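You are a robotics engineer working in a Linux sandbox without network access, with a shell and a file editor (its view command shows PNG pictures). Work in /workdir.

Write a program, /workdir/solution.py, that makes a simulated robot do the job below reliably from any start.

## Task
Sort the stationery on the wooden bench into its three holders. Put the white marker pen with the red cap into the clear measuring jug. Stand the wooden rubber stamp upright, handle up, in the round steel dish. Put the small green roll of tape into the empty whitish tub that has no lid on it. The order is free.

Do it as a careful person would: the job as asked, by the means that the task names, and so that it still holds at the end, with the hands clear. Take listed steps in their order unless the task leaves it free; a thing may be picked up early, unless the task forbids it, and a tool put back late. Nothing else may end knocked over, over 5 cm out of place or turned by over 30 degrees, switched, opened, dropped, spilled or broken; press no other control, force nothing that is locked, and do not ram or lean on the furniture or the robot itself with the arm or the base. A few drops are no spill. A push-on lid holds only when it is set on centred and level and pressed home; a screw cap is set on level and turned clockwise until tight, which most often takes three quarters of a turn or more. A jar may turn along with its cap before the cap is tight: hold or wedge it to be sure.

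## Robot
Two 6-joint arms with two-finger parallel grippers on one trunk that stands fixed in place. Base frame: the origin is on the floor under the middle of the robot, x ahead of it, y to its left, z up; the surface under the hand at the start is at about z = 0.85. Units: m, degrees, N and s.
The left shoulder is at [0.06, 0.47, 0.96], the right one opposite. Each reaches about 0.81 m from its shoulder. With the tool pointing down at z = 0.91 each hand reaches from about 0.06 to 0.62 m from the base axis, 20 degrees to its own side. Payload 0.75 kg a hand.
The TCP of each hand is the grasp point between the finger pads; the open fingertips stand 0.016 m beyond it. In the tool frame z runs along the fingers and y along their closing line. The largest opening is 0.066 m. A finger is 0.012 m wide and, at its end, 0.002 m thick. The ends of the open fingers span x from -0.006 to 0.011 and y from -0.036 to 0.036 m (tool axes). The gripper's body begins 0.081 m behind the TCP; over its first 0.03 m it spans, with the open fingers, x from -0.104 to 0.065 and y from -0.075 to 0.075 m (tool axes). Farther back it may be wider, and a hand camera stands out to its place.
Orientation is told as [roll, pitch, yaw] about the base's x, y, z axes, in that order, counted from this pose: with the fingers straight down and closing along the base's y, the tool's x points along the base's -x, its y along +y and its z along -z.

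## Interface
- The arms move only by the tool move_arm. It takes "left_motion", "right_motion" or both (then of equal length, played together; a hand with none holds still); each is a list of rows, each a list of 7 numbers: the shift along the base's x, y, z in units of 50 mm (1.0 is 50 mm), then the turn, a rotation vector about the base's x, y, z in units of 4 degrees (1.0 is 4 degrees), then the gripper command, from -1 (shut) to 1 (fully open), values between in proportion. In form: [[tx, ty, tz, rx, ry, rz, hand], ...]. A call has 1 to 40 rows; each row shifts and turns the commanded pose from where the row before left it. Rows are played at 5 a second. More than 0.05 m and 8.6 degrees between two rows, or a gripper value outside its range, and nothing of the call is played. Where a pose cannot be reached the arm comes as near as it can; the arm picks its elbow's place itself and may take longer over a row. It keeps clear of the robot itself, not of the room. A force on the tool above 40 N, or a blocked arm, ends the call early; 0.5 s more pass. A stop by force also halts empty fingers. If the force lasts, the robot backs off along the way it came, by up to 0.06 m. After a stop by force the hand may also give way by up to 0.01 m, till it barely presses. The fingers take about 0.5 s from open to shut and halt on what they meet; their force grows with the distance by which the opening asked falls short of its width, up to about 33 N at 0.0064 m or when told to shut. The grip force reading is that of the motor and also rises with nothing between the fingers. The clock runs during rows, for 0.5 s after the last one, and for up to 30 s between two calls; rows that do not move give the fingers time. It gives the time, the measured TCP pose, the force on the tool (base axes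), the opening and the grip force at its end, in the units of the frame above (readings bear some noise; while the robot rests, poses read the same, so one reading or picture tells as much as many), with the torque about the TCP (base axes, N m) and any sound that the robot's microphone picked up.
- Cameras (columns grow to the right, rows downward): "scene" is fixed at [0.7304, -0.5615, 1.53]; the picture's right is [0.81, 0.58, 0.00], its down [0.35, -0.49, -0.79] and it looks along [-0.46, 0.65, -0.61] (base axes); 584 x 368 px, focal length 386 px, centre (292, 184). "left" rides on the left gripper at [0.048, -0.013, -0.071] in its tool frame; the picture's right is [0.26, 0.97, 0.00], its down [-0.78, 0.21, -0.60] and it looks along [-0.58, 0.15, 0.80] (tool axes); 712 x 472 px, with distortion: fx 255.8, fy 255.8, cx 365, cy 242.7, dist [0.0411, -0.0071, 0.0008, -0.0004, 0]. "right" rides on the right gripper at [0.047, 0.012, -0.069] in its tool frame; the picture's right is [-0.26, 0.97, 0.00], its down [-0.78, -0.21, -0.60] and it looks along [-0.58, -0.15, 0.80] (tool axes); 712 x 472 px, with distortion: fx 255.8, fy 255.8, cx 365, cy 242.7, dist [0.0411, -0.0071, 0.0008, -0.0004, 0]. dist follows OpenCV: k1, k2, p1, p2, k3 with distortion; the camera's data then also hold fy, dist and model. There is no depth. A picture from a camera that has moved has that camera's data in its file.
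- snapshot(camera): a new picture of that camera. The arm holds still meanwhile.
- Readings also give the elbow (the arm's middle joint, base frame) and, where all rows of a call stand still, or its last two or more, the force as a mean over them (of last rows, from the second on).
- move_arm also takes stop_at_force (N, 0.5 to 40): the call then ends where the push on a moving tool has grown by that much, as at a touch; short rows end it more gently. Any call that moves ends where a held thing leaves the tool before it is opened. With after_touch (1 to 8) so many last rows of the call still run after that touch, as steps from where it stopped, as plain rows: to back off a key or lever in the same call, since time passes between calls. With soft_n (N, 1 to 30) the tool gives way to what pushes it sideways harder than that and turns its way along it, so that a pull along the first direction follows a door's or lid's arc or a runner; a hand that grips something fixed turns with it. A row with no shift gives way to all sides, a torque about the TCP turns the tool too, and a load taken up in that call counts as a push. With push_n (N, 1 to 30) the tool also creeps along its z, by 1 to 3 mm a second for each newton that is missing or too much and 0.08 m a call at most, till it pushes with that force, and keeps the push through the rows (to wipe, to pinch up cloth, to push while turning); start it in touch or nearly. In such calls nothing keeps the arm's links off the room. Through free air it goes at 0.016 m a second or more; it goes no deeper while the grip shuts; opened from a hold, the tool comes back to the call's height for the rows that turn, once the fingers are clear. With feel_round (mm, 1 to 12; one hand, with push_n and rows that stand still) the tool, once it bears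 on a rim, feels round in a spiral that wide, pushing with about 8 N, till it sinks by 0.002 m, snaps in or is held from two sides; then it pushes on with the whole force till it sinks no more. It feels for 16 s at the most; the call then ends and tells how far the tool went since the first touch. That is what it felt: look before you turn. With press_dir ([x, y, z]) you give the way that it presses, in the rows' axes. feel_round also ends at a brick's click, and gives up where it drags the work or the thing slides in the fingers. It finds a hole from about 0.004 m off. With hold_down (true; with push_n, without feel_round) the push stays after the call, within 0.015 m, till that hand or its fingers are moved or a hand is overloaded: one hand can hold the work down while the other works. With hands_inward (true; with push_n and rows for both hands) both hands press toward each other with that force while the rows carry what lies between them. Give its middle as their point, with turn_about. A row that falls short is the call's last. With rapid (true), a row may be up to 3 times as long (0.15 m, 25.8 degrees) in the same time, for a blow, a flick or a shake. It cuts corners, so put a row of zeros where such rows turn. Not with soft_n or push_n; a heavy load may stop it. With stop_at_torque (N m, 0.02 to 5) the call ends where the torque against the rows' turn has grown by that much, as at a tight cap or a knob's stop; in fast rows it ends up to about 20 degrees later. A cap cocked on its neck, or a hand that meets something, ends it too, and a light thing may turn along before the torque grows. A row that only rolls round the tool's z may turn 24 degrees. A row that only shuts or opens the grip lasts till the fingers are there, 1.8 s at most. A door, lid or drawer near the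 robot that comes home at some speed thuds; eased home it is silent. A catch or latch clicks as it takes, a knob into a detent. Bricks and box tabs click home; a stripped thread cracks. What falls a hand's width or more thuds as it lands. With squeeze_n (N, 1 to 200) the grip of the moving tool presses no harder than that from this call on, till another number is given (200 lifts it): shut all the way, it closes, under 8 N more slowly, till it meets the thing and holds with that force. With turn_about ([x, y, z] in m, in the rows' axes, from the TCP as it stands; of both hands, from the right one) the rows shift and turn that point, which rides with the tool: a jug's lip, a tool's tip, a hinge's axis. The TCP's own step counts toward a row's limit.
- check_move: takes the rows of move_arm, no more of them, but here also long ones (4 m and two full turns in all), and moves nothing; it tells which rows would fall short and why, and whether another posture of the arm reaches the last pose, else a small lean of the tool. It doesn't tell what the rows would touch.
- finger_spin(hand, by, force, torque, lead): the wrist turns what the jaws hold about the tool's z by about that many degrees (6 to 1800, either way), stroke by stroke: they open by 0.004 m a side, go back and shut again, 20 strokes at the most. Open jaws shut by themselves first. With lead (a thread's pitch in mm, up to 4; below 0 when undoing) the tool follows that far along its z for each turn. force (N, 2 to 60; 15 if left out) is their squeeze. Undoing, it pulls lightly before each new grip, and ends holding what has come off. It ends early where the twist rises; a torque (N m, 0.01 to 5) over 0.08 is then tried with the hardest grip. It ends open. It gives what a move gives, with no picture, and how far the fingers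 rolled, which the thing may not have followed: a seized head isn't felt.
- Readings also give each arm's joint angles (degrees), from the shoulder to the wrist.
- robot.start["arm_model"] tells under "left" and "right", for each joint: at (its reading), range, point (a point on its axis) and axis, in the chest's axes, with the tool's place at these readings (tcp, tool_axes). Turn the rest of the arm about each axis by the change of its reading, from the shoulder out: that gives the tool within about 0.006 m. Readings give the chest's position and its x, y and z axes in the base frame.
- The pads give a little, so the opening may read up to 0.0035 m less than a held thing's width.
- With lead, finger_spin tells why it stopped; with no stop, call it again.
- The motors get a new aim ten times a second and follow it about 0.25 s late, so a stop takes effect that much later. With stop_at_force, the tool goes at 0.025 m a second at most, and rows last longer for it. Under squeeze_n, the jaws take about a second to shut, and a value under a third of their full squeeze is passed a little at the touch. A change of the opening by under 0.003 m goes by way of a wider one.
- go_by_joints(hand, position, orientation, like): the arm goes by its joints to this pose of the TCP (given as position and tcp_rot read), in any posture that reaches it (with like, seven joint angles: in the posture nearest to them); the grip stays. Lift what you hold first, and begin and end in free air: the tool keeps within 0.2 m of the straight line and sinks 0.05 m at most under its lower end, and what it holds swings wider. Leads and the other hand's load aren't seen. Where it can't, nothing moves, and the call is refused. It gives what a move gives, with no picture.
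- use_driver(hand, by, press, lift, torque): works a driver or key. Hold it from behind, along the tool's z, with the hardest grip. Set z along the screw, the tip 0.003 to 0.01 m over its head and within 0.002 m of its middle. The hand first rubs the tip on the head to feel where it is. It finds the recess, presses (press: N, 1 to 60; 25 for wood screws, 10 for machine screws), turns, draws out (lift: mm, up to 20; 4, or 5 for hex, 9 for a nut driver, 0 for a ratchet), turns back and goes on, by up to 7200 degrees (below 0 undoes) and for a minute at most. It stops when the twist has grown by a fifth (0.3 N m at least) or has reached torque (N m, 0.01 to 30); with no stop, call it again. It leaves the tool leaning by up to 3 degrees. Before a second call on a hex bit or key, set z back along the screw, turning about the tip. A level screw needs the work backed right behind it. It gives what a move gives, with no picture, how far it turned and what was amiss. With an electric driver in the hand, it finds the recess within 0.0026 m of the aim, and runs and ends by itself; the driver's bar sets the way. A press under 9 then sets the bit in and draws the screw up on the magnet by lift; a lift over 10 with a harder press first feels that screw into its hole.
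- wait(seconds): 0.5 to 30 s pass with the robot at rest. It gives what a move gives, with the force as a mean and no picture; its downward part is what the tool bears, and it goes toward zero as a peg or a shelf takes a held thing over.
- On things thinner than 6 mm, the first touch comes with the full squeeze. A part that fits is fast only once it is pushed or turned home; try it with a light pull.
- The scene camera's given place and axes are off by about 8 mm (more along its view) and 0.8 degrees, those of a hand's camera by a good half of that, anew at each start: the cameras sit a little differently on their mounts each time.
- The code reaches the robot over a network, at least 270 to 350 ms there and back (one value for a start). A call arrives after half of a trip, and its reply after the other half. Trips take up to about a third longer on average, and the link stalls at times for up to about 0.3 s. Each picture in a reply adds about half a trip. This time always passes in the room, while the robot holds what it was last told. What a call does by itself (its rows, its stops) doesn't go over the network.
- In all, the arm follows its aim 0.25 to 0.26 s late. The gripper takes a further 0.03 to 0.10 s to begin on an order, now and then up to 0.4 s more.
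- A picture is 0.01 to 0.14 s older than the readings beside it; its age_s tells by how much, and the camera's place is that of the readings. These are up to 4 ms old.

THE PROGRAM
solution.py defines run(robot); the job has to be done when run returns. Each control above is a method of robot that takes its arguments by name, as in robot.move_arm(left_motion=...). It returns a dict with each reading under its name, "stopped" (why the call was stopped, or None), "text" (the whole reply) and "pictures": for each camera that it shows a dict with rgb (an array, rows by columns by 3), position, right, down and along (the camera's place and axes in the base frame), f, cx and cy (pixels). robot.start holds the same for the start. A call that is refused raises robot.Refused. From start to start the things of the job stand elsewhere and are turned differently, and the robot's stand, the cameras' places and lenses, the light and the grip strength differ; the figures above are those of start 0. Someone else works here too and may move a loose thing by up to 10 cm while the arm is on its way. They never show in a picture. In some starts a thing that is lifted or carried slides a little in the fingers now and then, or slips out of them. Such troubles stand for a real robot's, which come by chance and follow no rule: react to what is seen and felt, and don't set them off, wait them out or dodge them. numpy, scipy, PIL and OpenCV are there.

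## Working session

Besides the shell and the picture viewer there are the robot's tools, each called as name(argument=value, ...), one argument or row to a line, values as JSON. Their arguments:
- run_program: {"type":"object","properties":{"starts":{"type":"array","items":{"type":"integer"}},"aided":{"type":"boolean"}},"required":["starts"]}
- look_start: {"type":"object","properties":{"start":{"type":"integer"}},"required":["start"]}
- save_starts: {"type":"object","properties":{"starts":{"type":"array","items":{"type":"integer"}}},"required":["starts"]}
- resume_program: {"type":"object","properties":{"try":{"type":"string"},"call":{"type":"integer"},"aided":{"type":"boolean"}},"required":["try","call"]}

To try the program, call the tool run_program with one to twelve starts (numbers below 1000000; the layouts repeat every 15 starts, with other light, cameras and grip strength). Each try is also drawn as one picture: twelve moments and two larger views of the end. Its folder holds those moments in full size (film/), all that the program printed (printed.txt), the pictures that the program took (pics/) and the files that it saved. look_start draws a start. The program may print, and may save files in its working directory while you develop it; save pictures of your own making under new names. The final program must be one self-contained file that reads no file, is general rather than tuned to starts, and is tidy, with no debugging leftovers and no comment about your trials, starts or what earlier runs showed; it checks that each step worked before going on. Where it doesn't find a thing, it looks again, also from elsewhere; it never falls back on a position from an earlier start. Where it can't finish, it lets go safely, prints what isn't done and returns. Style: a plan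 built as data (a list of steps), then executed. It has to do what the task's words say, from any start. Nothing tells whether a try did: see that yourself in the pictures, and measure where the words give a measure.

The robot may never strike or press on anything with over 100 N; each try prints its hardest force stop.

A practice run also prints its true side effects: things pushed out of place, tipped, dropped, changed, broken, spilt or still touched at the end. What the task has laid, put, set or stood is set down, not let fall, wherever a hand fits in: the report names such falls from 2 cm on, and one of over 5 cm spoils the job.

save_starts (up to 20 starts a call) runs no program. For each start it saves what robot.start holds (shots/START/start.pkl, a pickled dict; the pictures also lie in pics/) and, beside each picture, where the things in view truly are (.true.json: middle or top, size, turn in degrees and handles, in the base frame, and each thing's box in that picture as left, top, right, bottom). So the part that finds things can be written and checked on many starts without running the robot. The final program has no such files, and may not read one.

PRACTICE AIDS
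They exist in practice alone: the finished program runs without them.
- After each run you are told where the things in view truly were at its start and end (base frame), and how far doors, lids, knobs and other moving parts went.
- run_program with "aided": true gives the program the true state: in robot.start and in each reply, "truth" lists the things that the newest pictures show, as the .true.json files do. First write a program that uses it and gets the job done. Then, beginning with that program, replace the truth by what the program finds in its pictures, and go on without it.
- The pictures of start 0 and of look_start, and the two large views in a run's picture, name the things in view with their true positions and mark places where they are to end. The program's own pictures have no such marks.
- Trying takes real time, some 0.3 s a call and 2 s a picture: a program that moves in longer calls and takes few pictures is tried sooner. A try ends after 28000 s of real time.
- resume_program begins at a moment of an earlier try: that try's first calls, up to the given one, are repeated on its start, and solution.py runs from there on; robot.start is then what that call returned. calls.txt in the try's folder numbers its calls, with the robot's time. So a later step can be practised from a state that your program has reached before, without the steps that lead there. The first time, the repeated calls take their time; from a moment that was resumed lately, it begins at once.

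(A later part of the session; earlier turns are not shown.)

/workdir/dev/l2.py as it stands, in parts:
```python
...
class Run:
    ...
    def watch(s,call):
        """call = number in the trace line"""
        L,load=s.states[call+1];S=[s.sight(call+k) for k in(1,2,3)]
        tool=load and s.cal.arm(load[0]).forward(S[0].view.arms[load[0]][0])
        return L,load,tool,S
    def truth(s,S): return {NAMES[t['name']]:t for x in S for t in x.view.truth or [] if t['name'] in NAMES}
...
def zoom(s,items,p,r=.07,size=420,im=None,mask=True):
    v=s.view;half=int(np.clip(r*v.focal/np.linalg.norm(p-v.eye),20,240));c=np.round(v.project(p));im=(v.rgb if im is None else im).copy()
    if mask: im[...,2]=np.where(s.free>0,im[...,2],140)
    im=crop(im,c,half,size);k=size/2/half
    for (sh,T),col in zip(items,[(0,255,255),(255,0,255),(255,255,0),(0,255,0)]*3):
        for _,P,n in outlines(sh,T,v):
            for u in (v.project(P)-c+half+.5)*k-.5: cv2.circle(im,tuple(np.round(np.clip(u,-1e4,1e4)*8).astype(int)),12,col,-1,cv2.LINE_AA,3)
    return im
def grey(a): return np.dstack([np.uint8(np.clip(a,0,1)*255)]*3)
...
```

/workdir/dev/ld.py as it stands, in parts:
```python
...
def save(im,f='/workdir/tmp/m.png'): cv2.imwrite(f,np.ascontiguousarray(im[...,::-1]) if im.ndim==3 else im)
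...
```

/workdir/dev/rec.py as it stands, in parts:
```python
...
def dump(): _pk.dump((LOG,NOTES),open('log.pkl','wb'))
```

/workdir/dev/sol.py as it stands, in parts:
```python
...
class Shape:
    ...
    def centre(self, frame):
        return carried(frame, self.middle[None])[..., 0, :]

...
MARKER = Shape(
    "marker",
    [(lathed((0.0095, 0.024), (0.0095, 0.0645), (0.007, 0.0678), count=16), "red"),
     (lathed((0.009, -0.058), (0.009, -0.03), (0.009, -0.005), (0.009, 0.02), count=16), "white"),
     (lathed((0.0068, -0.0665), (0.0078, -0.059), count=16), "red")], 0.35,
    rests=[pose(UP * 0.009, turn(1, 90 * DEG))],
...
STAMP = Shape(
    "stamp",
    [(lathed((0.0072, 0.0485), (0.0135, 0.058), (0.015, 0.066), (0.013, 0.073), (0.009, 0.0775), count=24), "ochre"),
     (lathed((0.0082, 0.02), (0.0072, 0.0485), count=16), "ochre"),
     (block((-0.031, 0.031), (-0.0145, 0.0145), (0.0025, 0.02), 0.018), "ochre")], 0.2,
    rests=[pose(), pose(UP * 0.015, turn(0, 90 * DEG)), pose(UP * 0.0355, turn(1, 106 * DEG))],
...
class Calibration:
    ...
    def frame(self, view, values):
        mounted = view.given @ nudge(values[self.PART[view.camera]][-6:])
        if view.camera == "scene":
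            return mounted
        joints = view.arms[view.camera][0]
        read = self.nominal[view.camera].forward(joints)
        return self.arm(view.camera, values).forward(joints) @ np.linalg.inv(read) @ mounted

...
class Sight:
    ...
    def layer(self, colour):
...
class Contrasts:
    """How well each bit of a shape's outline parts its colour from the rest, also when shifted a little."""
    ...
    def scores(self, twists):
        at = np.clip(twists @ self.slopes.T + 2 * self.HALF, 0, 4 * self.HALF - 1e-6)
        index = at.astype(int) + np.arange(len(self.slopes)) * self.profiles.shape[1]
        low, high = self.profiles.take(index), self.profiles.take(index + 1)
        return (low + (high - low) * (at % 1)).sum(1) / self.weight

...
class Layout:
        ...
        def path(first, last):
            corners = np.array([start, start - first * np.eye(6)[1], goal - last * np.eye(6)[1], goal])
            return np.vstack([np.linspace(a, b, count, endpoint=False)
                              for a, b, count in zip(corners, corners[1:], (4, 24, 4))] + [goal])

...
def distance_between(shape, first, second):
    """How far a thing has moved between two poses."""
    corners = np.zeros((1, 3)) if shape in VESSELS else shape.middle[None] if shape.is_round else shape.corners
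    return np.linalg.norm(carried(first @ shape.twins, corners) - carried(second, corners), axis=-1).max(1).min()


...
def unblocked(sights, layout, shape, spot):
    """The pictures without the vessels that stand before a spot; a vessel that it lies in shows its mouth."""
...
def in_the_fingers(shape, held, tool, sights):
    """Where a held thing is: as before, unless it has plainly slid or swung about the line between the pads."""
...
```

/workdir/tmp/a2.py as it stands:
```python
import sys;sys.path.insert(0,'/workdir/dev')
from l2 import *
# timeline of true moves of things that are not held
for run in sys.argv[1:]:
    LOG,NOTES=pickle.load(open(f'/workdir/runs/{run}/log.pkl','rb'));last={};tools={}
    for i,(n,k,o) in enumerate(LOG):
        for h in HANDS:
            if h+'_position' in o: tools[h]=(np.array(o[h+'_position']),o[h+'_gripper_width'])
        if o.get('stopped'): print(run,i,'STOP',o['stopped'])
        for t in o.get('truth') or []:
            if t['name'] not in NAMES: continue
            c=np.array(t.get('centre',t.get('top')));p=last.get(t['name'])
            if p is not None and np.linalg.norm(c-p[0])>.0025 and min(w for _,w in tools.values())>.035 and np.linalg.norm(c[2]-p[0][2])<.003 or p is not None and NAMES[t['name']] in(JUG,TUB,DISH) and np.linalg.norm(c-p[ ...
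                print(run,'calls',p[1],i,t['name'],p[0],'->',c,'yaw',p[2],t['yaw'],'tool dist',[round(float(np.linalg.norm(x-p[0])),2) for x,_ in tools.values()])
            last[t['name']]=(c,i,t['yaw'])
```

run_program(
  starts=[200,201,202,203,204,205,206,207,208,209,210,211],
)

```text
start 200: the program ran to its end; ended at 312 s after 143 calls; force stops 0; side effects: none; picture: runs/027_start200/film.png
truly, at the start (base frame, m): marker pen middle [0.242, 0.043, 0.859], turned -124.0 degrees; sample jug middle [0.539, 0.123, 0.922], turned 10.0 degrees; tested stamp middle [0.255, -0.062, 0.889], turned -2.0 degrees; parts dish top [0.635, -0.073, 0.864], turned -180.0 degrees; insulating tape middle [0.415, -0.255, 0.859], turned -130.0 degrees; returns tub middle [0.428, -0.039, 0.9], turned 91.0 degrees; parts scale tare button middle [0.564, 0.455, 0.869], slid to -0.0 (shut 0.0, open 0.002)
truly, at the end (base frame, m): marker pen middle [0.536, 0.121, 0.91], turned 106.0 degrees; sample jug middle [0.539, 0.124, 0.922], turned 10.0 degrees; tested stamp middle [0.632, -0.075, 0.903], turned 63.0 degrees; parts dish top [0.635, -0.073, 0.864], turned -180.0 degrees; insulating tape middle [0.427, -0.035, 0.863], turned 44.0 degrees; returns tub middle [0.428, -0.039, 0.9], turned 91.0 degrees
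truly, parts that move: parts scale tare button slides from 0 (shut) to 2 (open) mm: -0 at the start, -0 to -0 on the way, -0 at the end; degreaser spray trigger turns from 0 (shut) to 20 (open) degrees: -0 at the start, -0 to -0 on the way, -0 at the end
Done: the stamp into the dish
Done: the tape into the tub
Done: the marker into the jug

start 201: the program ran to its end; ended at 575 s after 301 calls; force stops 0; side effects: none; picture: runs/027_start201/film.png
truly, at the start (base frame, m): marker pen middle [0.32, 0.581, 0.859], turned 86.0 degrees; sample jug middle [0.599, 0.529, 0.922], turned -167.0 degrees; tested stamp middle [0.391, 0.296, 0.889], turned 131.0 degrees; parts dish top [0.659, 0.358, 0.864], turned -4.0 degrees; insulating tape middle [0.314, 0.106, 0.859], turned -11.0 degrees; returns tub middle [0.501, 0.069, 0.9], turned 92.0 degrees
truly, at the end (base frame, m): marker pen middle [0.619, 0.532, 0.909], turned -55.0 degrees; sample jug middle [0.599, 0.529, 0.922], turned -167.0 degrees; tested stamp middle [0.648, 0.354, 0.903], turned 144.0 degrees; parts dish top [0.659, 0.358, 0.864], turned -4.0 degrees; insulating tape middle [0.504, 0.075, 0.863], turned -111.0 degrees; returns tub middle [0.501, 0.069, 0.9], turned 92.0 degrees
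truly, parts that move: top tool cabinet drawer slides from 0 (shut) to 375 (open) mm: 0 at the start, 0 to 0 on the way, 0 at the end; second tool cabinet drawer slides from 0 (shut) to 375 (open) mm: 0 at the start, 0 to 0 on the way, 0 at the end; parts scale tare button slides from 0 (shut) to 2 (open) mm: -0 at the start, -0 to -0 on the way, -0 at the end; degreaser spray trigger turns from 0 (shut) to 20 (open) degrees: -0 at the start, -0 to -0 on the way, -0 at the end
sort the stamp into the dish failed: the stamp cannot be brought down steadily
Done: the stamp into the dish
Done: the tape into the tub
Done: the marker into the jug

start 202: the program ran to its end; ended at 330 s after 151 calls; force stops 0; side effects: none; picture: runs/027_start202/film.png
truly, at the start (base frame, m): marker pen middle [0.271, 0.205, 0.859], turned 38.0 degrees; sample jug middle [0.501, 0.282, 0.922], turned 176.0 degrees; tested stamp middle [0.232, 0.093, 0.889], turned 9.0 degrees; parts dish top [0.641, 0.083, 0.864], turned -179.0 degrees; insulating tape middle [0.314, -0.125, 0.859], turned 111.0 degrees; returns tub middle [0.476, -0.152, 0.9], turned 13.0 degrees
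truly, at the end (base frame, m): marker pen middle [0.524, 0.279, 0.909], turned 97.0 degrees; sample jug middle [0.501, 0.282, 0.922], turned 176.0 degrees; tested stamp middle [0.646, 0.079, 0.903], turned -64.0 degrees; parts dish top [0.641, 0.083, 0.864], turned -179.0 degrees; insulating tape middle [0.478, -0.159, 0.863], turned -147.0 degrees; returns tub middle [0.475, -0.153, 0.9], turned 13.0 degrees; parts scale tare button middle [0.564, 0.555, 0.869], slid to -0.0 (shut 0.0, open 0.002); cross screwdriver middle [0.62, 0.41, 0.865], turned 2.0 degrees
truly, parts that move: parts scale tare button slides from 0 (shut) to 2 (open) mm: -0 at the start, -0 to -0 on the way, -0 at the end; degreaser spray trigger turns from 0 (shut) to 20 (open) degrees: -0 at the start, -0 to -0 on the way, -0 at the end
Done: the stamp into the dish
Done: the tape into the tub
Done: the marker into the jug

start 203: the program ran to its end; ended at 434 s after 205 calls; force stops 0; side effects: none; picture: runs/027_start203/film.png
truly, at the start (base frame, m): marker pen middle [0.258, 0.092, 0.859], turned -89.0 degrees; sample jug middle [0.386, 0.168, 0.922], turned 3.0 degrees; tested stamp middle [0.225, -0.069, 0.889], turned -31.0 degrees; parts dish top [0.509, -0.032, 0.864], turned -169.0 degrees; insulating tape middle [0.271, -0.304, 0.859], turned 158.0 degrees; returns tub middle [0.445, -0.332, 0.9], turned 64.0 degrees; steel parts dish middle [0.509, -0.032, 0.871], turned -169.0 degrees; parts scale tare button middle [0.564, 0.405, 0.869], slid to -0.0 (shut 0.0, open 0.002)
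truly, at the end (base frame, m): marker pen middle [0.371, 0.164, 0.909], turned -89.0 degrees; sample jug middle [0.386, 0.168, 0.922], turned 3.0 degrees; tested stamp middle [0.511, -0.036, 0.903], turned -62.0 degrees; parts dish top [0.509, -0.032, 0.864], turned -169.0 degrees; insulating tape middle [0.456, -0.332, 0.863], turned -86.0 degrees; returns tub middle [0.445, -0.332, 0.9], turned 64.0 degrees; parts scale tare button middle [0.564, 0.405, 0.869], slid to -0.0 (shut 0.0, open 0.002)
truly, parts that move: parts scale tare button slides from 0 (shut) to 2 (open) mm: -0 at the start, -0 to -0 on the way, -0 at the end
sort the marker into the jug failed: the left arm stopped: stopped in row 8 (left hand): the held thing left the tool; the commanded pose is now the measured one
Done: the stamp into the dish
Done: the tape into the tub
Done: the marker into the jug

start 204: the program ran to its end; ended at 294 s after 141 calls; force stops 0; side effects: none; picture: runs/027_start204/film.png
truly, at the start (base frame, m): marker pen middle [0.267, 0.221, 0.859], turned 111.0 degrees; sample jug middle [0.434, 0.275, 0.922], turned 90.0 degrees; tested stamp middle [0.28, -0.029, 0.889], turned 2.0 degrees; parts dish top [0.54, -0.035, 0.864], turned 21.0 degrees; insulating tape middle [0.382, -0.194, 0.859], turned 85.0 degrees; returns tub middle [0.394, -0.326, 0.9], turned 13.0 degrees; parts scale tare button middle [0.564, 0.405, 0.869], slid to -0.0 (shut 0.0, open 0.002); steel parts dish middle [0.54, -0.035, 0.871], turned 21.0 degrees
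truly, at the end (base frame, m): marker pen middle [0.433, 0.255, 0.909], turned -61.0 degrees; sample jug middle [0.434, 0.275, 0.922], turned 90.0 degrees; tested stamp middle [0.536, -0.038, 0.903], turned -12.0 degrees; parts dish top [0.54, -0.035, 0.864], turned 21.0 degrees; insulating tape middle [0.401, -0.324, 0.863], turned -126.0 degrees; returns tub middle [0.394, -0.326, 0.9], turned 13.0 degrees
truly, parts that move: parts scale tare button slides from 0 (shut) to 2 (open) mm: -0 at the start, -0 to -0 on the way, -0 at the end
Done: the stamp into the dish
Done: the tape into the tub
Done: the marker into the jug

start 205: the program ran to its end; ended at 299 s after 145 calls; force stops 0; side effects: none; picture: runs/027_start205/film.png
truly, at the start (base frame, m): marker pen middle [0.398, 0.214, 0.859], turned -130.0 degrees; sample jug middle [0.571, 0.16, 0.922], turned -39.0 degrees; tested stamp middle [0.442, -0.003, 0.889], turned -59.0 degrees; parts dish top [0.576, -0.061, 0.864], turned -168.0 degrees; insulating tape middle [0.266, -0.236, 0.859], turned 80.0 degrees; returns tub middle [0.433, -0.281, 0.9], turned 122.0 degrees; parts scale tare button middle [0.564, 0.455, 0.869], slid to -0.0 (shut 0.0, open 0.002); steel parts dish middle [0.576, -0.061, 0.871], turned -168.0 degrees
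truly, at the end (base frame, m): marker pen middle [0.567, 0.168, 0.909], turned -72.0 degrees; sample jug middle [0.571, 0.16, 0.922], turned -39.0 degrees; tested stamp middle [0.574, -0.06, 0.903], turned -68.0 degrees; parts dish top [0.576, -0.061, 0.864], turned -168.0 degrees; insulating tape middle [0.444, -0.28, 0.863], turned -159.0 degrees; returns tub middle [0.433, -0.281, 0.9], turned 122.0 degrees
truly, parts that move: parts scale tare button slides from 0 (shut) to 2 (open) mm: -0 at the start, -0 to -0 on the way, -0 at the end; degreaser spray trigger turns from 0 (shut) to 20 (open) degrees: -0 at the start, -0 to -0 on the way, -0 at the end
Done: the stamp into the dish
Done: the tape into the tub
Done: the marker into the jug

start 206: the program ran to its end; ended at 339 s after 161 calls; force stops 0; side effects: none; picture: runs/027_start206/film.png
truly, at the start (base frame, m): marker pen middle [0.348, 0.095, 0.859], turned -90.0 degrees; sample jug middle [0.603, 0.112, 0.922], turned -2.0 degrees; tested stamp middle [0.387, -0.056, 0.889], turned 103.0 degrees; parts dish top [0.503, -0.061, 0.864], turned -175.0 degrees; insulating tape middle [0.232, -0.316, 0.859], turned 58.0 degrees; returns tub middle [0.479, -0.212, 0.9], turned -83.0 degrees; steel parts dish middle [0.503, -0.061, 0.871], turned -175.0 degrees; parts scale tare button middle [0.564, 0.405, 0.869], slid to -0.0 (shut 0.0, open 0.002)
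truly, at the end (base frame, m): marker pen middle [0.591, 0.112, 0.91], turned 145.0 degrees; sample jug middle [0.603, 0.112, 0.922], turned -2.0 degrees; tested stamp middle [0.508, -0.053, 0.903], turned 115.0 degrees; parts dish top [0.503, -0.061, 0.864], turned -175.0 degrees; insulating tape middle [0.471, -0.285, 0.863], turned 164.0 degrees; returns tub middle [0.462, -0.285, 0.9], turned -84.0 degrees
truly, parts that move: parts scale tare button slides from 0 (shut) to 2 (open) mm: -0 at the start, -0 to -0 on the way, -0 at the end; degreaser spray trigger turns from 0 (shut) to 20 (open) degrees: -0 at the start, -0 to -0 on the way, -0 at the end
Done: the stamp into the dish
Done: the tape into the tub
Done: the marker into the jug

start 207: the program ran to its end; ended at 392 s after 164 calls; force stops 0; side effects: none; picture: runs/027_start207/film.png
truly, at the start (base frame, m): marker pen middle [0.369, 0.322, 0.859], turned -30.0 degrees; sample jug middle [0.569, 0.338, 0.922], turned -15.0 degrees; tested stamp middle [0.341, 0.111, 0.889], turned 6.0 degrees; parts dish top [0.71, 0.169, 0.864], turned 178.0 degrees; insulating tape middle [0.42, -0.06, 0.859], turned 159.0 degrees; returns tub middle [0.555, -0.02, 0.9], turned 68.0 degrees
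truly, at the end (base frame, m): marker pen middle [0.466, 0.347, 0.909], turned 118.0 degrees; sample jug middle [0.478, 0.345, 0.922], turned -19.0 degrees; tested stamp middle [0.706, 0.172, 0.903], turned -64.0 degrees; parts dish top [0.71, 0.169, 0.864], turned 178.0 degrees; insulating tape middle [0.562, -0.014, 0.863], turned 74.0 degrees; returns tub middle [0.553, -0.021, 0.9], turned 69.0 degrees
truly, parts that move: parts scale tare button slides from 0 (shut) to 2 (open) mm: -0 at the start, -0 to -0 on the way, -0 at the end; degreaser spray trigger turns from 0 (shut) to 20 (open) degrees: -0 at the start, -0 to -0 on the way, -0 at the end
Done: the stamp into the dish
Done: the tape into the tub
Done: the marker into the jug

start 208: the program ran to its end; ended at 304 s after 141 calls; force stops 0; side effects: none; picture: runs/027_start208/film.png
truly, at the start (base frame, m): marker pen middle [0.39, 0.211, 0.859], turned 125.0 degrees; sample jug middle [0.54, 0.159, 0.922], turned 3.0 degrees; tested stamp middle [0.403, -0.056, 0.889], turned -55.0 degrees; parts dish top [0.59, -0.068, 0.864], turned -170.0 degrees; insulating tape middle [0.365, -0.157, 0.859], turned -66.0 degrees; returns tub middle [0.494, -0.267, 0.9], turned -112.0 degrees; parts scale tare button middle [0.614, 0.405, 0.869], slid to -0.0 (shut 0.0, open 0.002)
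truly, at the end (base frame, m): marker pen middle [0.532, 0.155, 0.91], turned -86.0 degrees; sample jug middle [0.54, 0.159, 0.922], turned 3.0 degrees; tested stamp middle [0.587, -0.069, 0.903], turned -55.0 degrees; parts dish top [0.59, -0.068, 0.864], turned -170.0 degrees; insulating tape middle [0.5, -0.269, 0.863], turned 52.0 degrees; returns tub middle [0.494, -0.267, 0.9], turned -112.0 degrees
truly, parts that move: parts scale tare button slides from 0 (shut) to 2 (open) mm: -0 at the start, -0 to -0 on the way, -0 at the end
Done: the stamp into the dish
Done: the tape into the tub
Done: the marker into the jug

start 209: the program ran to its end; ended at 332 s after 145 calls; force stops 0; side effects: none; picture: runs/027_start209/film.png
truly, at the start (base frame, m): marker pen middle [0.275, 0.107, 0.859], turned 67.0 degrees; sample jug middle [0.575, 0.211, 0.922], turned 2.0 degrees; tested stamp middle [0.376, 0.097, 0.889], turned -114.0 degrees; parts dish top [0.521, 0.006, 0.864], turned -134.0 degrees; insulating tape middle [0.26, -0.156, 0.859], turned 96.0 degrees; returns tub middle [0.42, -0.177, 0.9], turned -5.0 degrees; steel parts dish middle [0.521, 0.006, 0.871], turned -134.0 degrees
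truly, at the end (base frame, m): marker pen middle [0.565, 0.209, 0.909], turned -73.0 degrees; sample jug middle [0.575, 0.211, 0.922], turned 2.0 degrees; tested stamp middle [0.521, 0.003, 0.903], turned -134.0 degrees; parts dish top [0.521, 0.006, 0.864], turned -134.0 degrees; insulating tape middle [0.429, -0.173, 0.863], turned -147.0 degrees; returns tub middle [0.42, -0.177, 0.9], turned -5.0 degrees; parts scale tare button middle [0.564, 0.455, 0.869], slid to -0.0 (shut 0.0, open 0.002)
truly, parts that move: parts scale tare button slides from 0 (shut) to 2 (open) mm: -0 at the start, -0 to -0 on the way, -0 at the end; degreaser spray trigger turns from 0 (shut) to 20 (open) degrees: -0 at the start, -0 to -0 on the way, -0 at the end
Done: the stamp into the dish
Done: the tape into the tub
Done: the marker into the jug

start 210: the program ran to its end; ended at 344 s after 168 calls; force stops 0; side effects: none; picture: runs/027_start210/film.png
truly, at the start (base frame, m): marker pen middle [0.318, 0.266, 0.859], turned 164.0 degrees; sample jug middle [0.512, 0.149, 0.922], turned -172.0 degrees; tested stamp middle [0.247, -0.022, 0.889], turned 58.0 degrees; parts dish top [0.615, -0.027, 0.864], turned 169.0 degrees; insulating tape middle [0.259, -0.114, 0.859], turned -106.0 degrees; returns tub middle [0.459, -0.22, 0.9], turned 97.0 degrees; parts scale tare button middle [0.564, 0.455, 0.869], slid to -0.0 (shut 0.0, open 0.002)
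truly, at the end (base frame, m): marker pen middle [0.532, 0.15, 0.909], turned -71.0 degrees; sample jug middle [0.512, 0.149, 0.922], turned -172.0 degrees; tested stamp middle [0.609, -0.032, 0.903], turned -51.0 degrees; parts dish top [0.615, -0.027, 0.864], turned 169.0 degrees; insulating tape middle [0.466, -0.218, 0.863], turned 13.0 degrees; returns tub middle [0.459, -0.22, 0.9], turned 97.0 degrees
truly, parts that move: parts scale tare button slides from 0 (shut) to 2 (open) mm: -0 at the start, -0 to -0 on the way, -0 at the end; degreaser spray trigger turns from 0 (shut) to 20 (open) degrees: -0 at the start, -0 to -0 on the way, -0 at the end
Done: the stamp into the dish
Done: the tape into the tub
Done: the marker into the jug

start 211: the program ran to its end; ended at 317 s after 144 calls; force stops 0; side effects: none; picture: runs/027_start211/film.png
truly, at the start (base frame, m): marker pen middle [0.396, 0.193, 0.859], turned -89.0 degrees; sample jug middle [0.656, 0.241, 0.922], turned 163.0 degrees; tested stamp middle [0.308, 0.051, 0.889], turned -10.0 degrees; parts dish top [0.654, 0.045, 0.864], turned 169.0 degrees; insulating tape middle [0.339, -0.124, 0.859], turned -155.0 degrees; returns tub middle [0.49, -0.234, 0.9], turned -163.0 degrees
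truly, at the end (base frame, m): marker pen middle [0.676, 0.229, 0.909], turned 15.0 degrees; sample jug middle [0.656, 0.241, 0.922], turned 163.0 degrees; tested stamp middle [0.645, 0.053, 0.903], turned 98.0 degrees; parts dish top [0.654, 0.045, 0.864], turned 169.0 degrees; insulating tape middle [0.497, -0.232, 0.863], turned -43.0 degrees; returns tub middle [0.49, -0.234, 0.9], turned -163.0 degrees
truly, parts that move: parts scale tare button slides from 0 (shut) to 2 (open) mm: -0 at the start, -0 to -0 on the way, -0 at the end; degreaser spray trigger turns from 0 (shut) to 20 (open) degrees: -0 at the start, -0 to -0 on the way, -0 at the end
Done: the stamp into the dish
Done: the tape into the tub
Done: the marker into the jug
```

```bash
cd /workdir; sed -n '/choose stamp/,/choose tape/p' runs/026_start66/trace.txt | grep -v "locate\|opening\|follow\|track \(tape\|marker\|tub\)" | cut -c1-100 | head -40; awk '{print $4}' runs/027_start201/calls.txt | cut -c1 | tr -d '\n' | cut -c1-200
```

```text
[31 86s] choose stamp left hold 5
[33 104s] watch stamp
  track dish 0.61 seen 1.5 shift 1.0 err [0, 3, 0] tilt None
  track jug 0.31 seen 1.3 shift 2.1 err [-5, 4, 0] tilt 0
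  track stamp 0.54 seen 2.6 shift 1.6 err [1, 3, 1] tilt 0
[38 110s] watch stamp
  track dish 0.59 seen 1.0 shift 0.7 err [0, 3, 0] tilt None
  track jug 0.37 seen 1.0 shift 2.9 err [-6, 7, 0] tilt 0
  track stamp 0.59 seen 2.1 shift 1.3 err [2, 3, 1] tilt 0
[43 117s] watch 
  held stamp 0.63 seen 1.4 shift 9.9 rot [-1, -8, 4] err [-3, 3, -1] tilt 1
  track dish 0.57 seen 1.0 shift 0.6 err [0, 3, 0] tilt None
  track jug 0.27 seen 1.2 shift 1.2 err [-6, 3, 0] tilt 0
[47 123s] watch dish
  held stamp 0.48 seen 1.3 shift 0.0 rot [0, 0, 0] err [-3, 2, 0] tilt 7
  track dish 0.70 seen 1.2 shift 1.0 err [0, 5, 0] tilt None
  track jug 0.31 seen 0.1 shift 4.5 err [-4, 6, 0] tilt 0
[50 123s] descend lowest 864 mid [652, 367, 902]
[52 129s] watch dish
  held stamp 0.48 seen 1.4 shift 12.7 rot [-4, -5, 1] err [2, 4, -6] tilt 8
  track dish 0.68 seen 1.1 shift 0.3 err [0, 4, 0] tilt None
  track jug 0.27 seen 0.2 shift 12.1 err [6, 0, 0] tilt 0
[57 135s] watch dish
  held stamp 0.48 seen 1.4 shift 11.6 rot [1, 7, -1] err [0, 2, -2] tilt 13
  track dish 0.68 seen 1.3 shift 0.5 err [0, 5, 0] tilt None
  track jug 0.39 seen 0.1 shift 13.4 err [-4, -8, 0] tilt 0
[61 139s] watch dish
  held stamp 0.44 seen 1.3 shift 0.0 rot [0, 0, 0] err [0, 2, -1] tilt 9
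  track dish 0.68 seen 1.2 shift 0.3 err [0, 4, 0] tilt None
  track jug 0.33 seen 0.1 shift 3.1 err [-4, 3, 0] tilt 0
[64 139s] descend lowest 864 mid [655, 363, 902]
[66 145s] watch dish
  held stamp 0.45 seen 1.4 shift 11.5 rot [-1, -8, 3] err [1, 3, -5] tilt 9
  track dish 0.69 seen 1.1 shift 0.5 err [0, 4, 0] tilt None
  track jug 0.29 seen 0.2 shift 16.1 err [10, -3, 0] tilt 0
[71 151s] watch dish
  held stamp 0.48 seen 1.4 shift 20.2 rot [4, 18, -6] err [7, 5, -12] tilt 14
  track dish 0.70 seen 1.3 shift 0.5 err [0, 4, 0] tilt None
  track jug 0.26 seen 0.1 shift 14.8 err [-5, -14, 0] tilt 0
[75 155s] watch dish
mmmmsmsmsmsmsmsmmmsmsmsmsmsmsmsmsmsmssmmsssmmsssmmsssmsssmmsssmmsssmsssmmsssmmsssmsssmmsssmmsssmsssmmsssmmmmmmsmsmsmsmsmsmmmsmsmsmsmsmsmsmsmsmssmsmsmssmsssmsssmmsssmmsssmsssmmsssmmsssmmsssmmmmsmsmssmm
```

View /workdir/runs/027_start207/film.png

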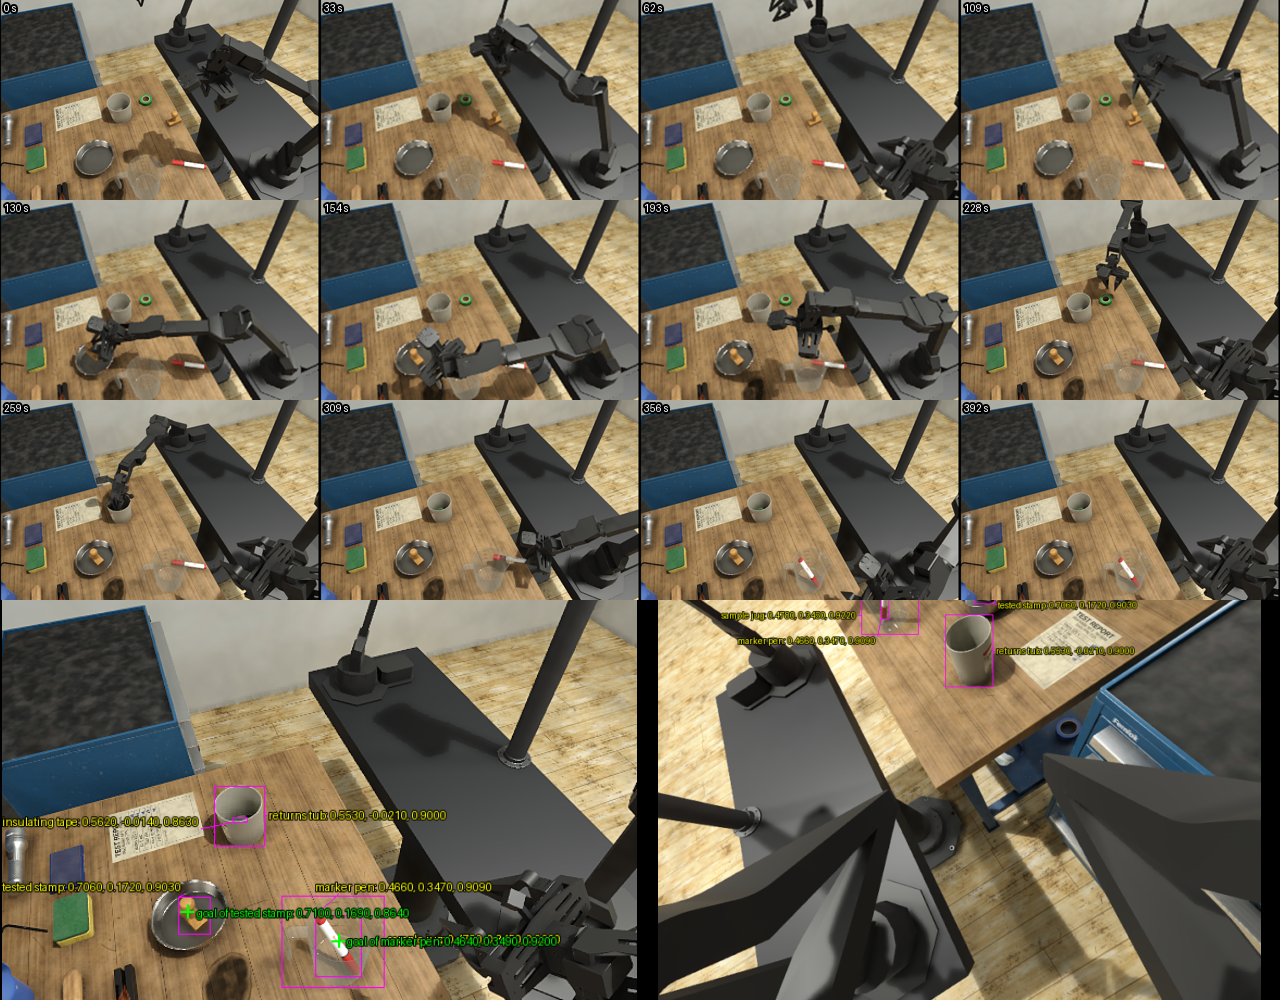

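```bash
cd /workdir && export OMP_NUM_THREADS=1 OPENBLAS_NUM_THREADS=1 && python3 tmp/a2.py 023_start57 023_start51 | grep "jug" | cut -c1-150; cat > tmp/g5.py <<'E'
import sys;sys.path.insert(0,'/workdir/dev')
from l2 import *
R=Run('026_start66');rows=[]
for call in (43,52,71):
    L,load,tool,S=R.watch(call);held=load[2];U=unblocked(S,L,STAMP,tool[:3,3])
    f=in_the_fingers(STAMP,held,tool,U);t=R.truth(S)[STAMP];print(call,t['centre'],t['yaw'],t['tilt'],'est yaw',np.degrees(np.arctan2(*(tool@held)[1::-1,0])).round(),np.degrees(np.arctan2(*f.frame[1::-1,0])).round(),f.score)
    for s in U: print('  ',s.view.camera,[(round(float(c.scores(np.zeros((1,6)))[0]),2),round(float(c.seen),2),round(c.weight)) for c in(Contrasts(STAMP,F,[s],.004) for F in(tool@held,f.frame))])
    p=STAMP.centre(tool@held);rows.append(np.hstack([zoom(s,[(STAMP,tool@held),(STAMP,f.frame)],p,.06,330) for s in U[:2]]+[zoom(U[1],[],p,.06,330,im=grey(U[1].layer('ochre')[...,0]))]))
save(np.vstack(rows))
E
python3 tmp/g5.py
```

```text
023_start57 calls 63 64 sample jug [0.569 0.338 0.922] -> [0.542 0.277 0.922] yaw -15.0 -15.0 tool dist [0.39, 0.9]
023_start51 calls 58 59 sample jug [0.599 0.529 0.922] -> [0.53  0.492 0.922] yaw -167.0 -167.0 tool dist [0.14, 1.08]
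43 [0.392, 0.296, 0.939] 130.0 1 est yaw -49.0 -52.0 0.6311569382532878
   scene [(0.43, 0.52, 414), (0.46, 0.52, 390)]
   left [(0.47, 0.84, 2349), (0.71, 0.82, 2140)]
   right [(-0.0, 0.08, 194), (-0.0, 0.07, 155)]
52 [0.656, 0.368, 0.906] 150.0 8 est yaw -31.0 -31.0 0.4783157247106948
   scene [(0.11, 0.5, 434), (0.27, 0.52, 441)]
   left [(0.27, 0.82, 2144), (0.53, 0.84, 1944)]
   right [(0.0, 0.0, 0), (0.0, 0.0, 0)]
71 [0.648, 0.358, 0.957] 156.0 14 est yaw -26.0 -25.0 0.47981585845272345
   scene [(0.22, 0.57, 514), (0.12, 0.58, 617)]
   left [(0.25, 0.83, 1926), (0.58, 0.87, 2321)]
   right [(0.0, 0.0, 0), (0.0, 0.0, 0)]
```

View /workdir/tmp/m.png

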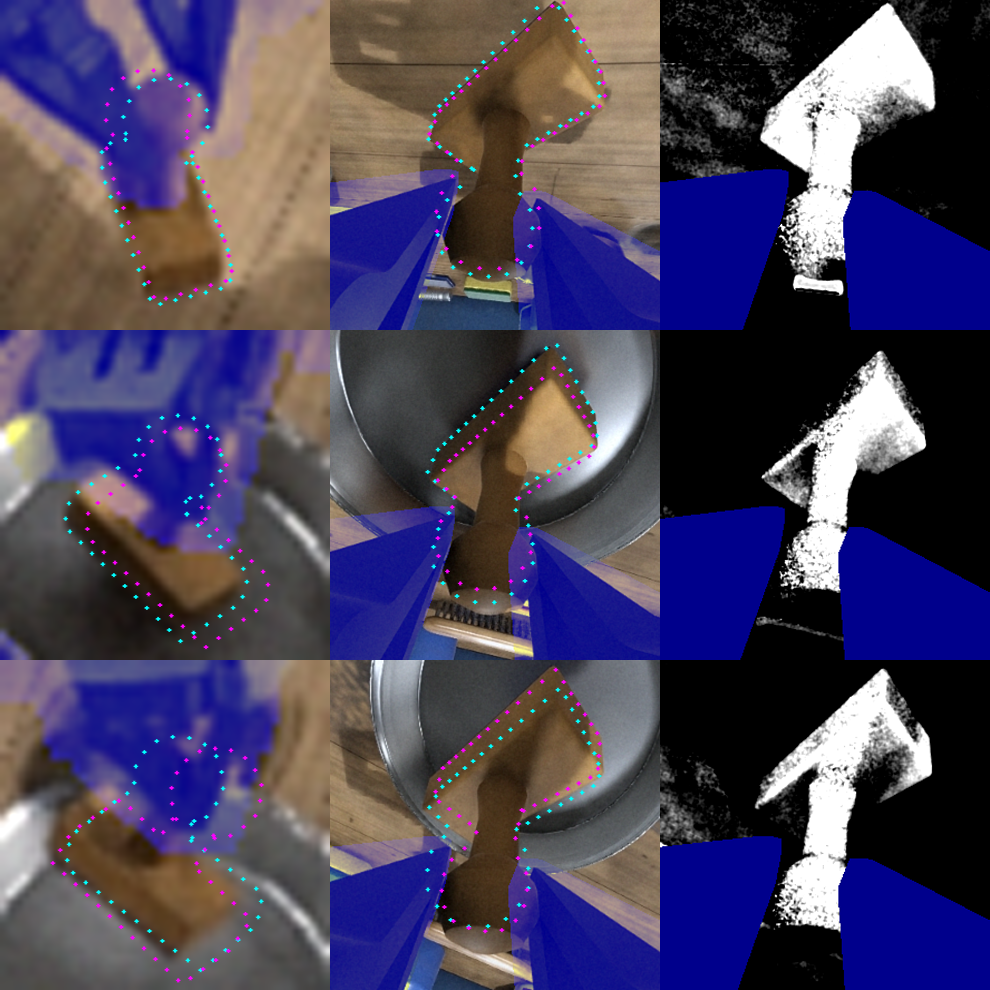

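```bash
cd /workdir && export OMP_NUM_THREADS=1 OPENBLAS_NUM_THREADS=1 && cat > tmp/g6.py <<'E'
import sys;sys.path.insert(0,'/workdir/dev')
from l2 import *
import glob,sol
G=in_the_fingers.__globals__;rec=[]
f0,r0=G['fit'],G['refined']
def fit_(*a): r=f0(*a);rec.append(r);return r
def ref_(*a): r=r0(*a);rec.append(r);return r
G['fit'],G['refined']=fit_,ref_
out=[]
for d in sorted(glob.glob('runs/026*')+glob.glob('runs/023*')+glob.glob('runs/018*')+glob.glob('runs/016*'))[int(sys.argv[1])::2]:
    if d.endswith('47'): continue
    R=Run(d[5:])
    for k in sorted(R.states):
        if not R.states[k][1]: continue
        try: L,load,tool,S=R.watch(k-1)
        except KeyError: continue
        sh,held=load[1:];t=R.truth(S).get(sh)
        if not t or R.V[k].arms[load[0]][1]<.005: continue
        rec.clear();in_the_fingers(sh,held,tool,unblocked(S,L,sh,tool[:3,3]));st,sl=rec[0],rec[-1]
        def e(F):
            tilt=np.degrees(np.arccos(F[2,2]));tilt=abs(tilt-90) if sh is MARKER else tilt
            return 1000*np.linalg.norm(sh.centre(F)-t['centre']),tilt
        out.append((d[-2:],k-1,sh.name,st.score,sl.merit,1000*distance_between(sh,sl.frame,tool@held),*e(tool@held),*e(sl.frame),t['tilt']))
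pickle.dump(out,open(f'tmp/held{sys.argv[1]}.pkl','wb'))
E
(timeout 570 python3 tmp/g6.py 0 & timeout 570 python3 tmp/g6.py 1; wait); python3 - <<'E'
import pickle
o=sorted(pickle.load(open('tmp/held0.pkl','rb'))+pickle.load(open('tmp/held1.pkl','rb')),key=lambda r:(r[2],r[0],r[1]));print(len(o))
for r in o:
    if r[4]>r[3]+.08 and r[5]>5 or r[6]>9: print('%s %3d %-6s stay %.2f slid %.2f shift %4.1f | before %4.1fmm t%3.0f | after %4.1fmm t%3.0f | true t%s'%r)
E
```

```text
480
18 116 marker stay 0.05 slid 0.19 shift 184.6 | before 54.2mm t 34 | after 92.5mm t 34 | true t36
19 168 marker stay 0.18 slid 0.35 shift 18.7 | before  3.8mm t 67 | after  7.9mm t 71 | true t72
27 116 marker stay 0.18 slid 0.24 shift 69.4 | before 60.9mm t 36 | after 49.2mm t  7 | true t43
41 123 marker stay 0.38 slid 0.49 shift  5.5 | before  8.4mm t 80 | after  5.2mm t 79 | true t80
44 126 marker stay 0.28 slid 0.35 shift  6.2 | before  9.5mm t 69 | after  9.3mm t 67 | true t73
44 130 marker stay 0.31 slid 0.31 shift  4.8 | before 10.5mm t 57 | after  9.5mm t 55 | true t56
57 127 marker stay 0.20 slid 0.45 shift 18.9 | before 10.3mm t 53 | after  3.0mm t 60 | true t71
58 118 marker stay 0.02 slid 0.35 shift 60.3 | before 24.7mm t 79 | after  4.5mm t 66 | true t108
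61 151 marker stay 0.52 slid 0.60 shift  5.8 | before  6.2mm t  0 | after  5.9mm t  1 | true t1
63 213 marker stay 0.46 slid 0.50 shift  3.4 | before  9.1mm t 51 | after  7.1mm t 50 | true t67
66 144 marker stay 0.25 slid 0.37 shift  9.9 | before  2.6mm t 60 | after  8.2mm t 56 | true t69
67 117 marker stay 0.29 slid 0.38 shift 15.3 | before  9.6mm t 62 | after  5.2mm t 67 | true t77
17  50 stamp  stay 0.19 slid 0.29 shift 21.7 | before  7.8mm t  1 | after 12.2mm t 14 | true t1
17  59 stamp  stay 0.17 slid 0.26 shift 17.3 | before  4.1mm t  0 | after 14.2mm t  9 | true t4
19  46 stamp  stay 0.19 slid 0.42 shift  7.9 | before  9.9mm t  1 | after  8.6mm t  6 | true t0
19  54 stamp  stay 0.14 slid 0.42 shift 11.3 | before 10.4mm t  1 | after  4.7mm t  6 | true t2
21  46 stamp  stay 0.46 slid 0.61 shift 14.8 | before  4.0mm t  1 | after 10.2mm t 14 | true t1
21  50 stamp  stay 0.45 slid 0.53 shift 12.6 | before  5.4mm t  5 | after  7.4mm t 11 | true t10
21  54 stamp  stay 0.27 slid 0.48 shift 14.6 | before  6.4mm t  1 | after  8.6mm t 18 | true t5
22  53 stamp  stay 0.22 slid 0.40 shift 10.4 | before  7.2mm t  1 | after  3.9mm t  4 | true t3
26  67 stamp  stay 0.53 slid 0.62 shift 21.0 | before  2.2mm t  0 | after 11.8mm t 16 | true t0
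27  46 stamp  stay 0.11 slid 0.51 shift  6.9 | before  8.9mm t  1 | after  3.5mm t  1 | true t0
37  46 stamp  stay 0.29 slid 0.40 shift 18.4 | before 12.0mm t  4 | after  4.3mm t  2 | true t7
40  42 stamp  stay 0.02 slid 0.60 shift 25.0 | before 23.1mm t  1 | after  2.6mm t  5 | true t5
40  51 stamp  stay 0.30 slid 0.51 shift 13.0 | before  5.9mm t  1 | after  1.8mm t  8 | true t5
42  54 stamp  stay 0.31 slid 0.47 shift  8.7 | before  8.2mm t  2 | after  5.5mm t  3 | true t3
43  42 stamp  stay 0.40 slid 0.56 shift  7.9 | before  7.4mm t  1 | after  5.4mm t  3 | true t2
51  46 stamp  stay 0.53 slid 0.63 shift  6.5 | before  3.3mm t  0 | after  4.0mm t  2 | true t0
54 334 stamp  stay 0.26 slid 0.38 shift  6.4 | before  5.5mm t  0 | after  5.3mm t  1 | true t0
56  42 stamp  stay 0.49 slid 0.61 shift  7.2 | before  3.3mm t  1 | after  4.3mm t  5 | true t1
56  50 stamp  stay 0.46 slid 0.59 shift  8.4 | before  5.3mm t  1 | after  4.3mm t  1 | true t2
59  42 stamp  stay 0.56 slid 0.65 shift  5.4 | before  2.7mm t  0 | after  4.3mm t  2 | true t0
62  52 stamp  stay 0.25 slid 0.52 shift  8.2 | before  5.8mm t  1 | after  1.7mm t  3 | true t1
66  43 stamp  stay 0.55 slid 0.63 shift  9.9 | before  1.4mm t  0 | after  3.8mm t  8 | true t1
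66  52 stamp  stay 0.37 slid 0.48 shift 12.7 | before  4.0mm t  1 | after  7.4mm t  7 | true t8
66  57 stamp  stay 0.35 slid 0.48 shift 11.6 | before  7.6mm t  5 | after  2.6mm t  4 | true t13
66  66 stamp  stay 0.35 slid 0.45 shift 11.5 | before  2.8mm t  0 | after  6.2mm t  8 | true t9
66  71 stamp  stay 0.40 slid 0.48 shift 20.2 | before  7.2mm t  4 | after 14.6mm t 16 | true t14
66  75 stamp  stay 0.44 slid 0.43 shift  7.7 | before 14.2mm t  1 | after 18.5mm t  5 | true t6
66  80 stamp  stay 0.32 slid 0.38 shift  8.3 | before 13.1mm t  0 | after 17.1mm t  5 | true t6
68 137 stamp  stay 0.01 slid 0.39 shift 47.2 | before 21.8mm t 90 | after  4.6mm t 51 | true t46
68 141 stamp  stay 0.57 slid 0.58 shift  2.9 | before  9.4mm t  4 | after  9.3mm t  5 | true t9
68 146 stamp  stay 0.30 slid 0.35 shift  7.3 | before 10.2mm t  1 | after 10.7mm t  1 | true t2
18  82 tape   stay 0.25 slid 0.25 shift  4.5 | before  9.7mm t 16 | after 11.5mm t 19 | true t15
44  82 tape   stay 0.25 slid 0.36 shift  9.1 | before  6.2mm t 16 | after 10.3mm t 34 | true t15
44  87 tape   stay 0.34 slid 0.75 shift 10.0 | before 10.6mm t 32 | after  5.9mm t 14 | true t15
46 101 tape   stay 0.13 slid 0.24 shift  8.1 | before  5.4mm t 16 | after 11.5mm t 26 | true t15
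63 131 tape   stay 0.22 slid 0.31 shift 10.0 | before  5.8mm t 16 | after 11.7mm t 44 | true t14
63 136 tape   stay 0.37 slid 0.79 shift  9.8 | before 10.6mm t 41 | after  5.9mm t 11 | true t10
63 145 tape   stay 0.21 slid 0.33 shift 10.5 | before  5.9mm t 15 | after 12.3mm t 40 | true t14
63 150 tape   stay 0.35 slid 0.82 shift 11.1 | before 13.6mm t 39 | after  5.9mm t  8 | true t9
66 105 tape   stay 0.66 slid 0.87 shift  5.4 | before  2.6mm t  0 | after  3.3mm t  1 | true t0
```

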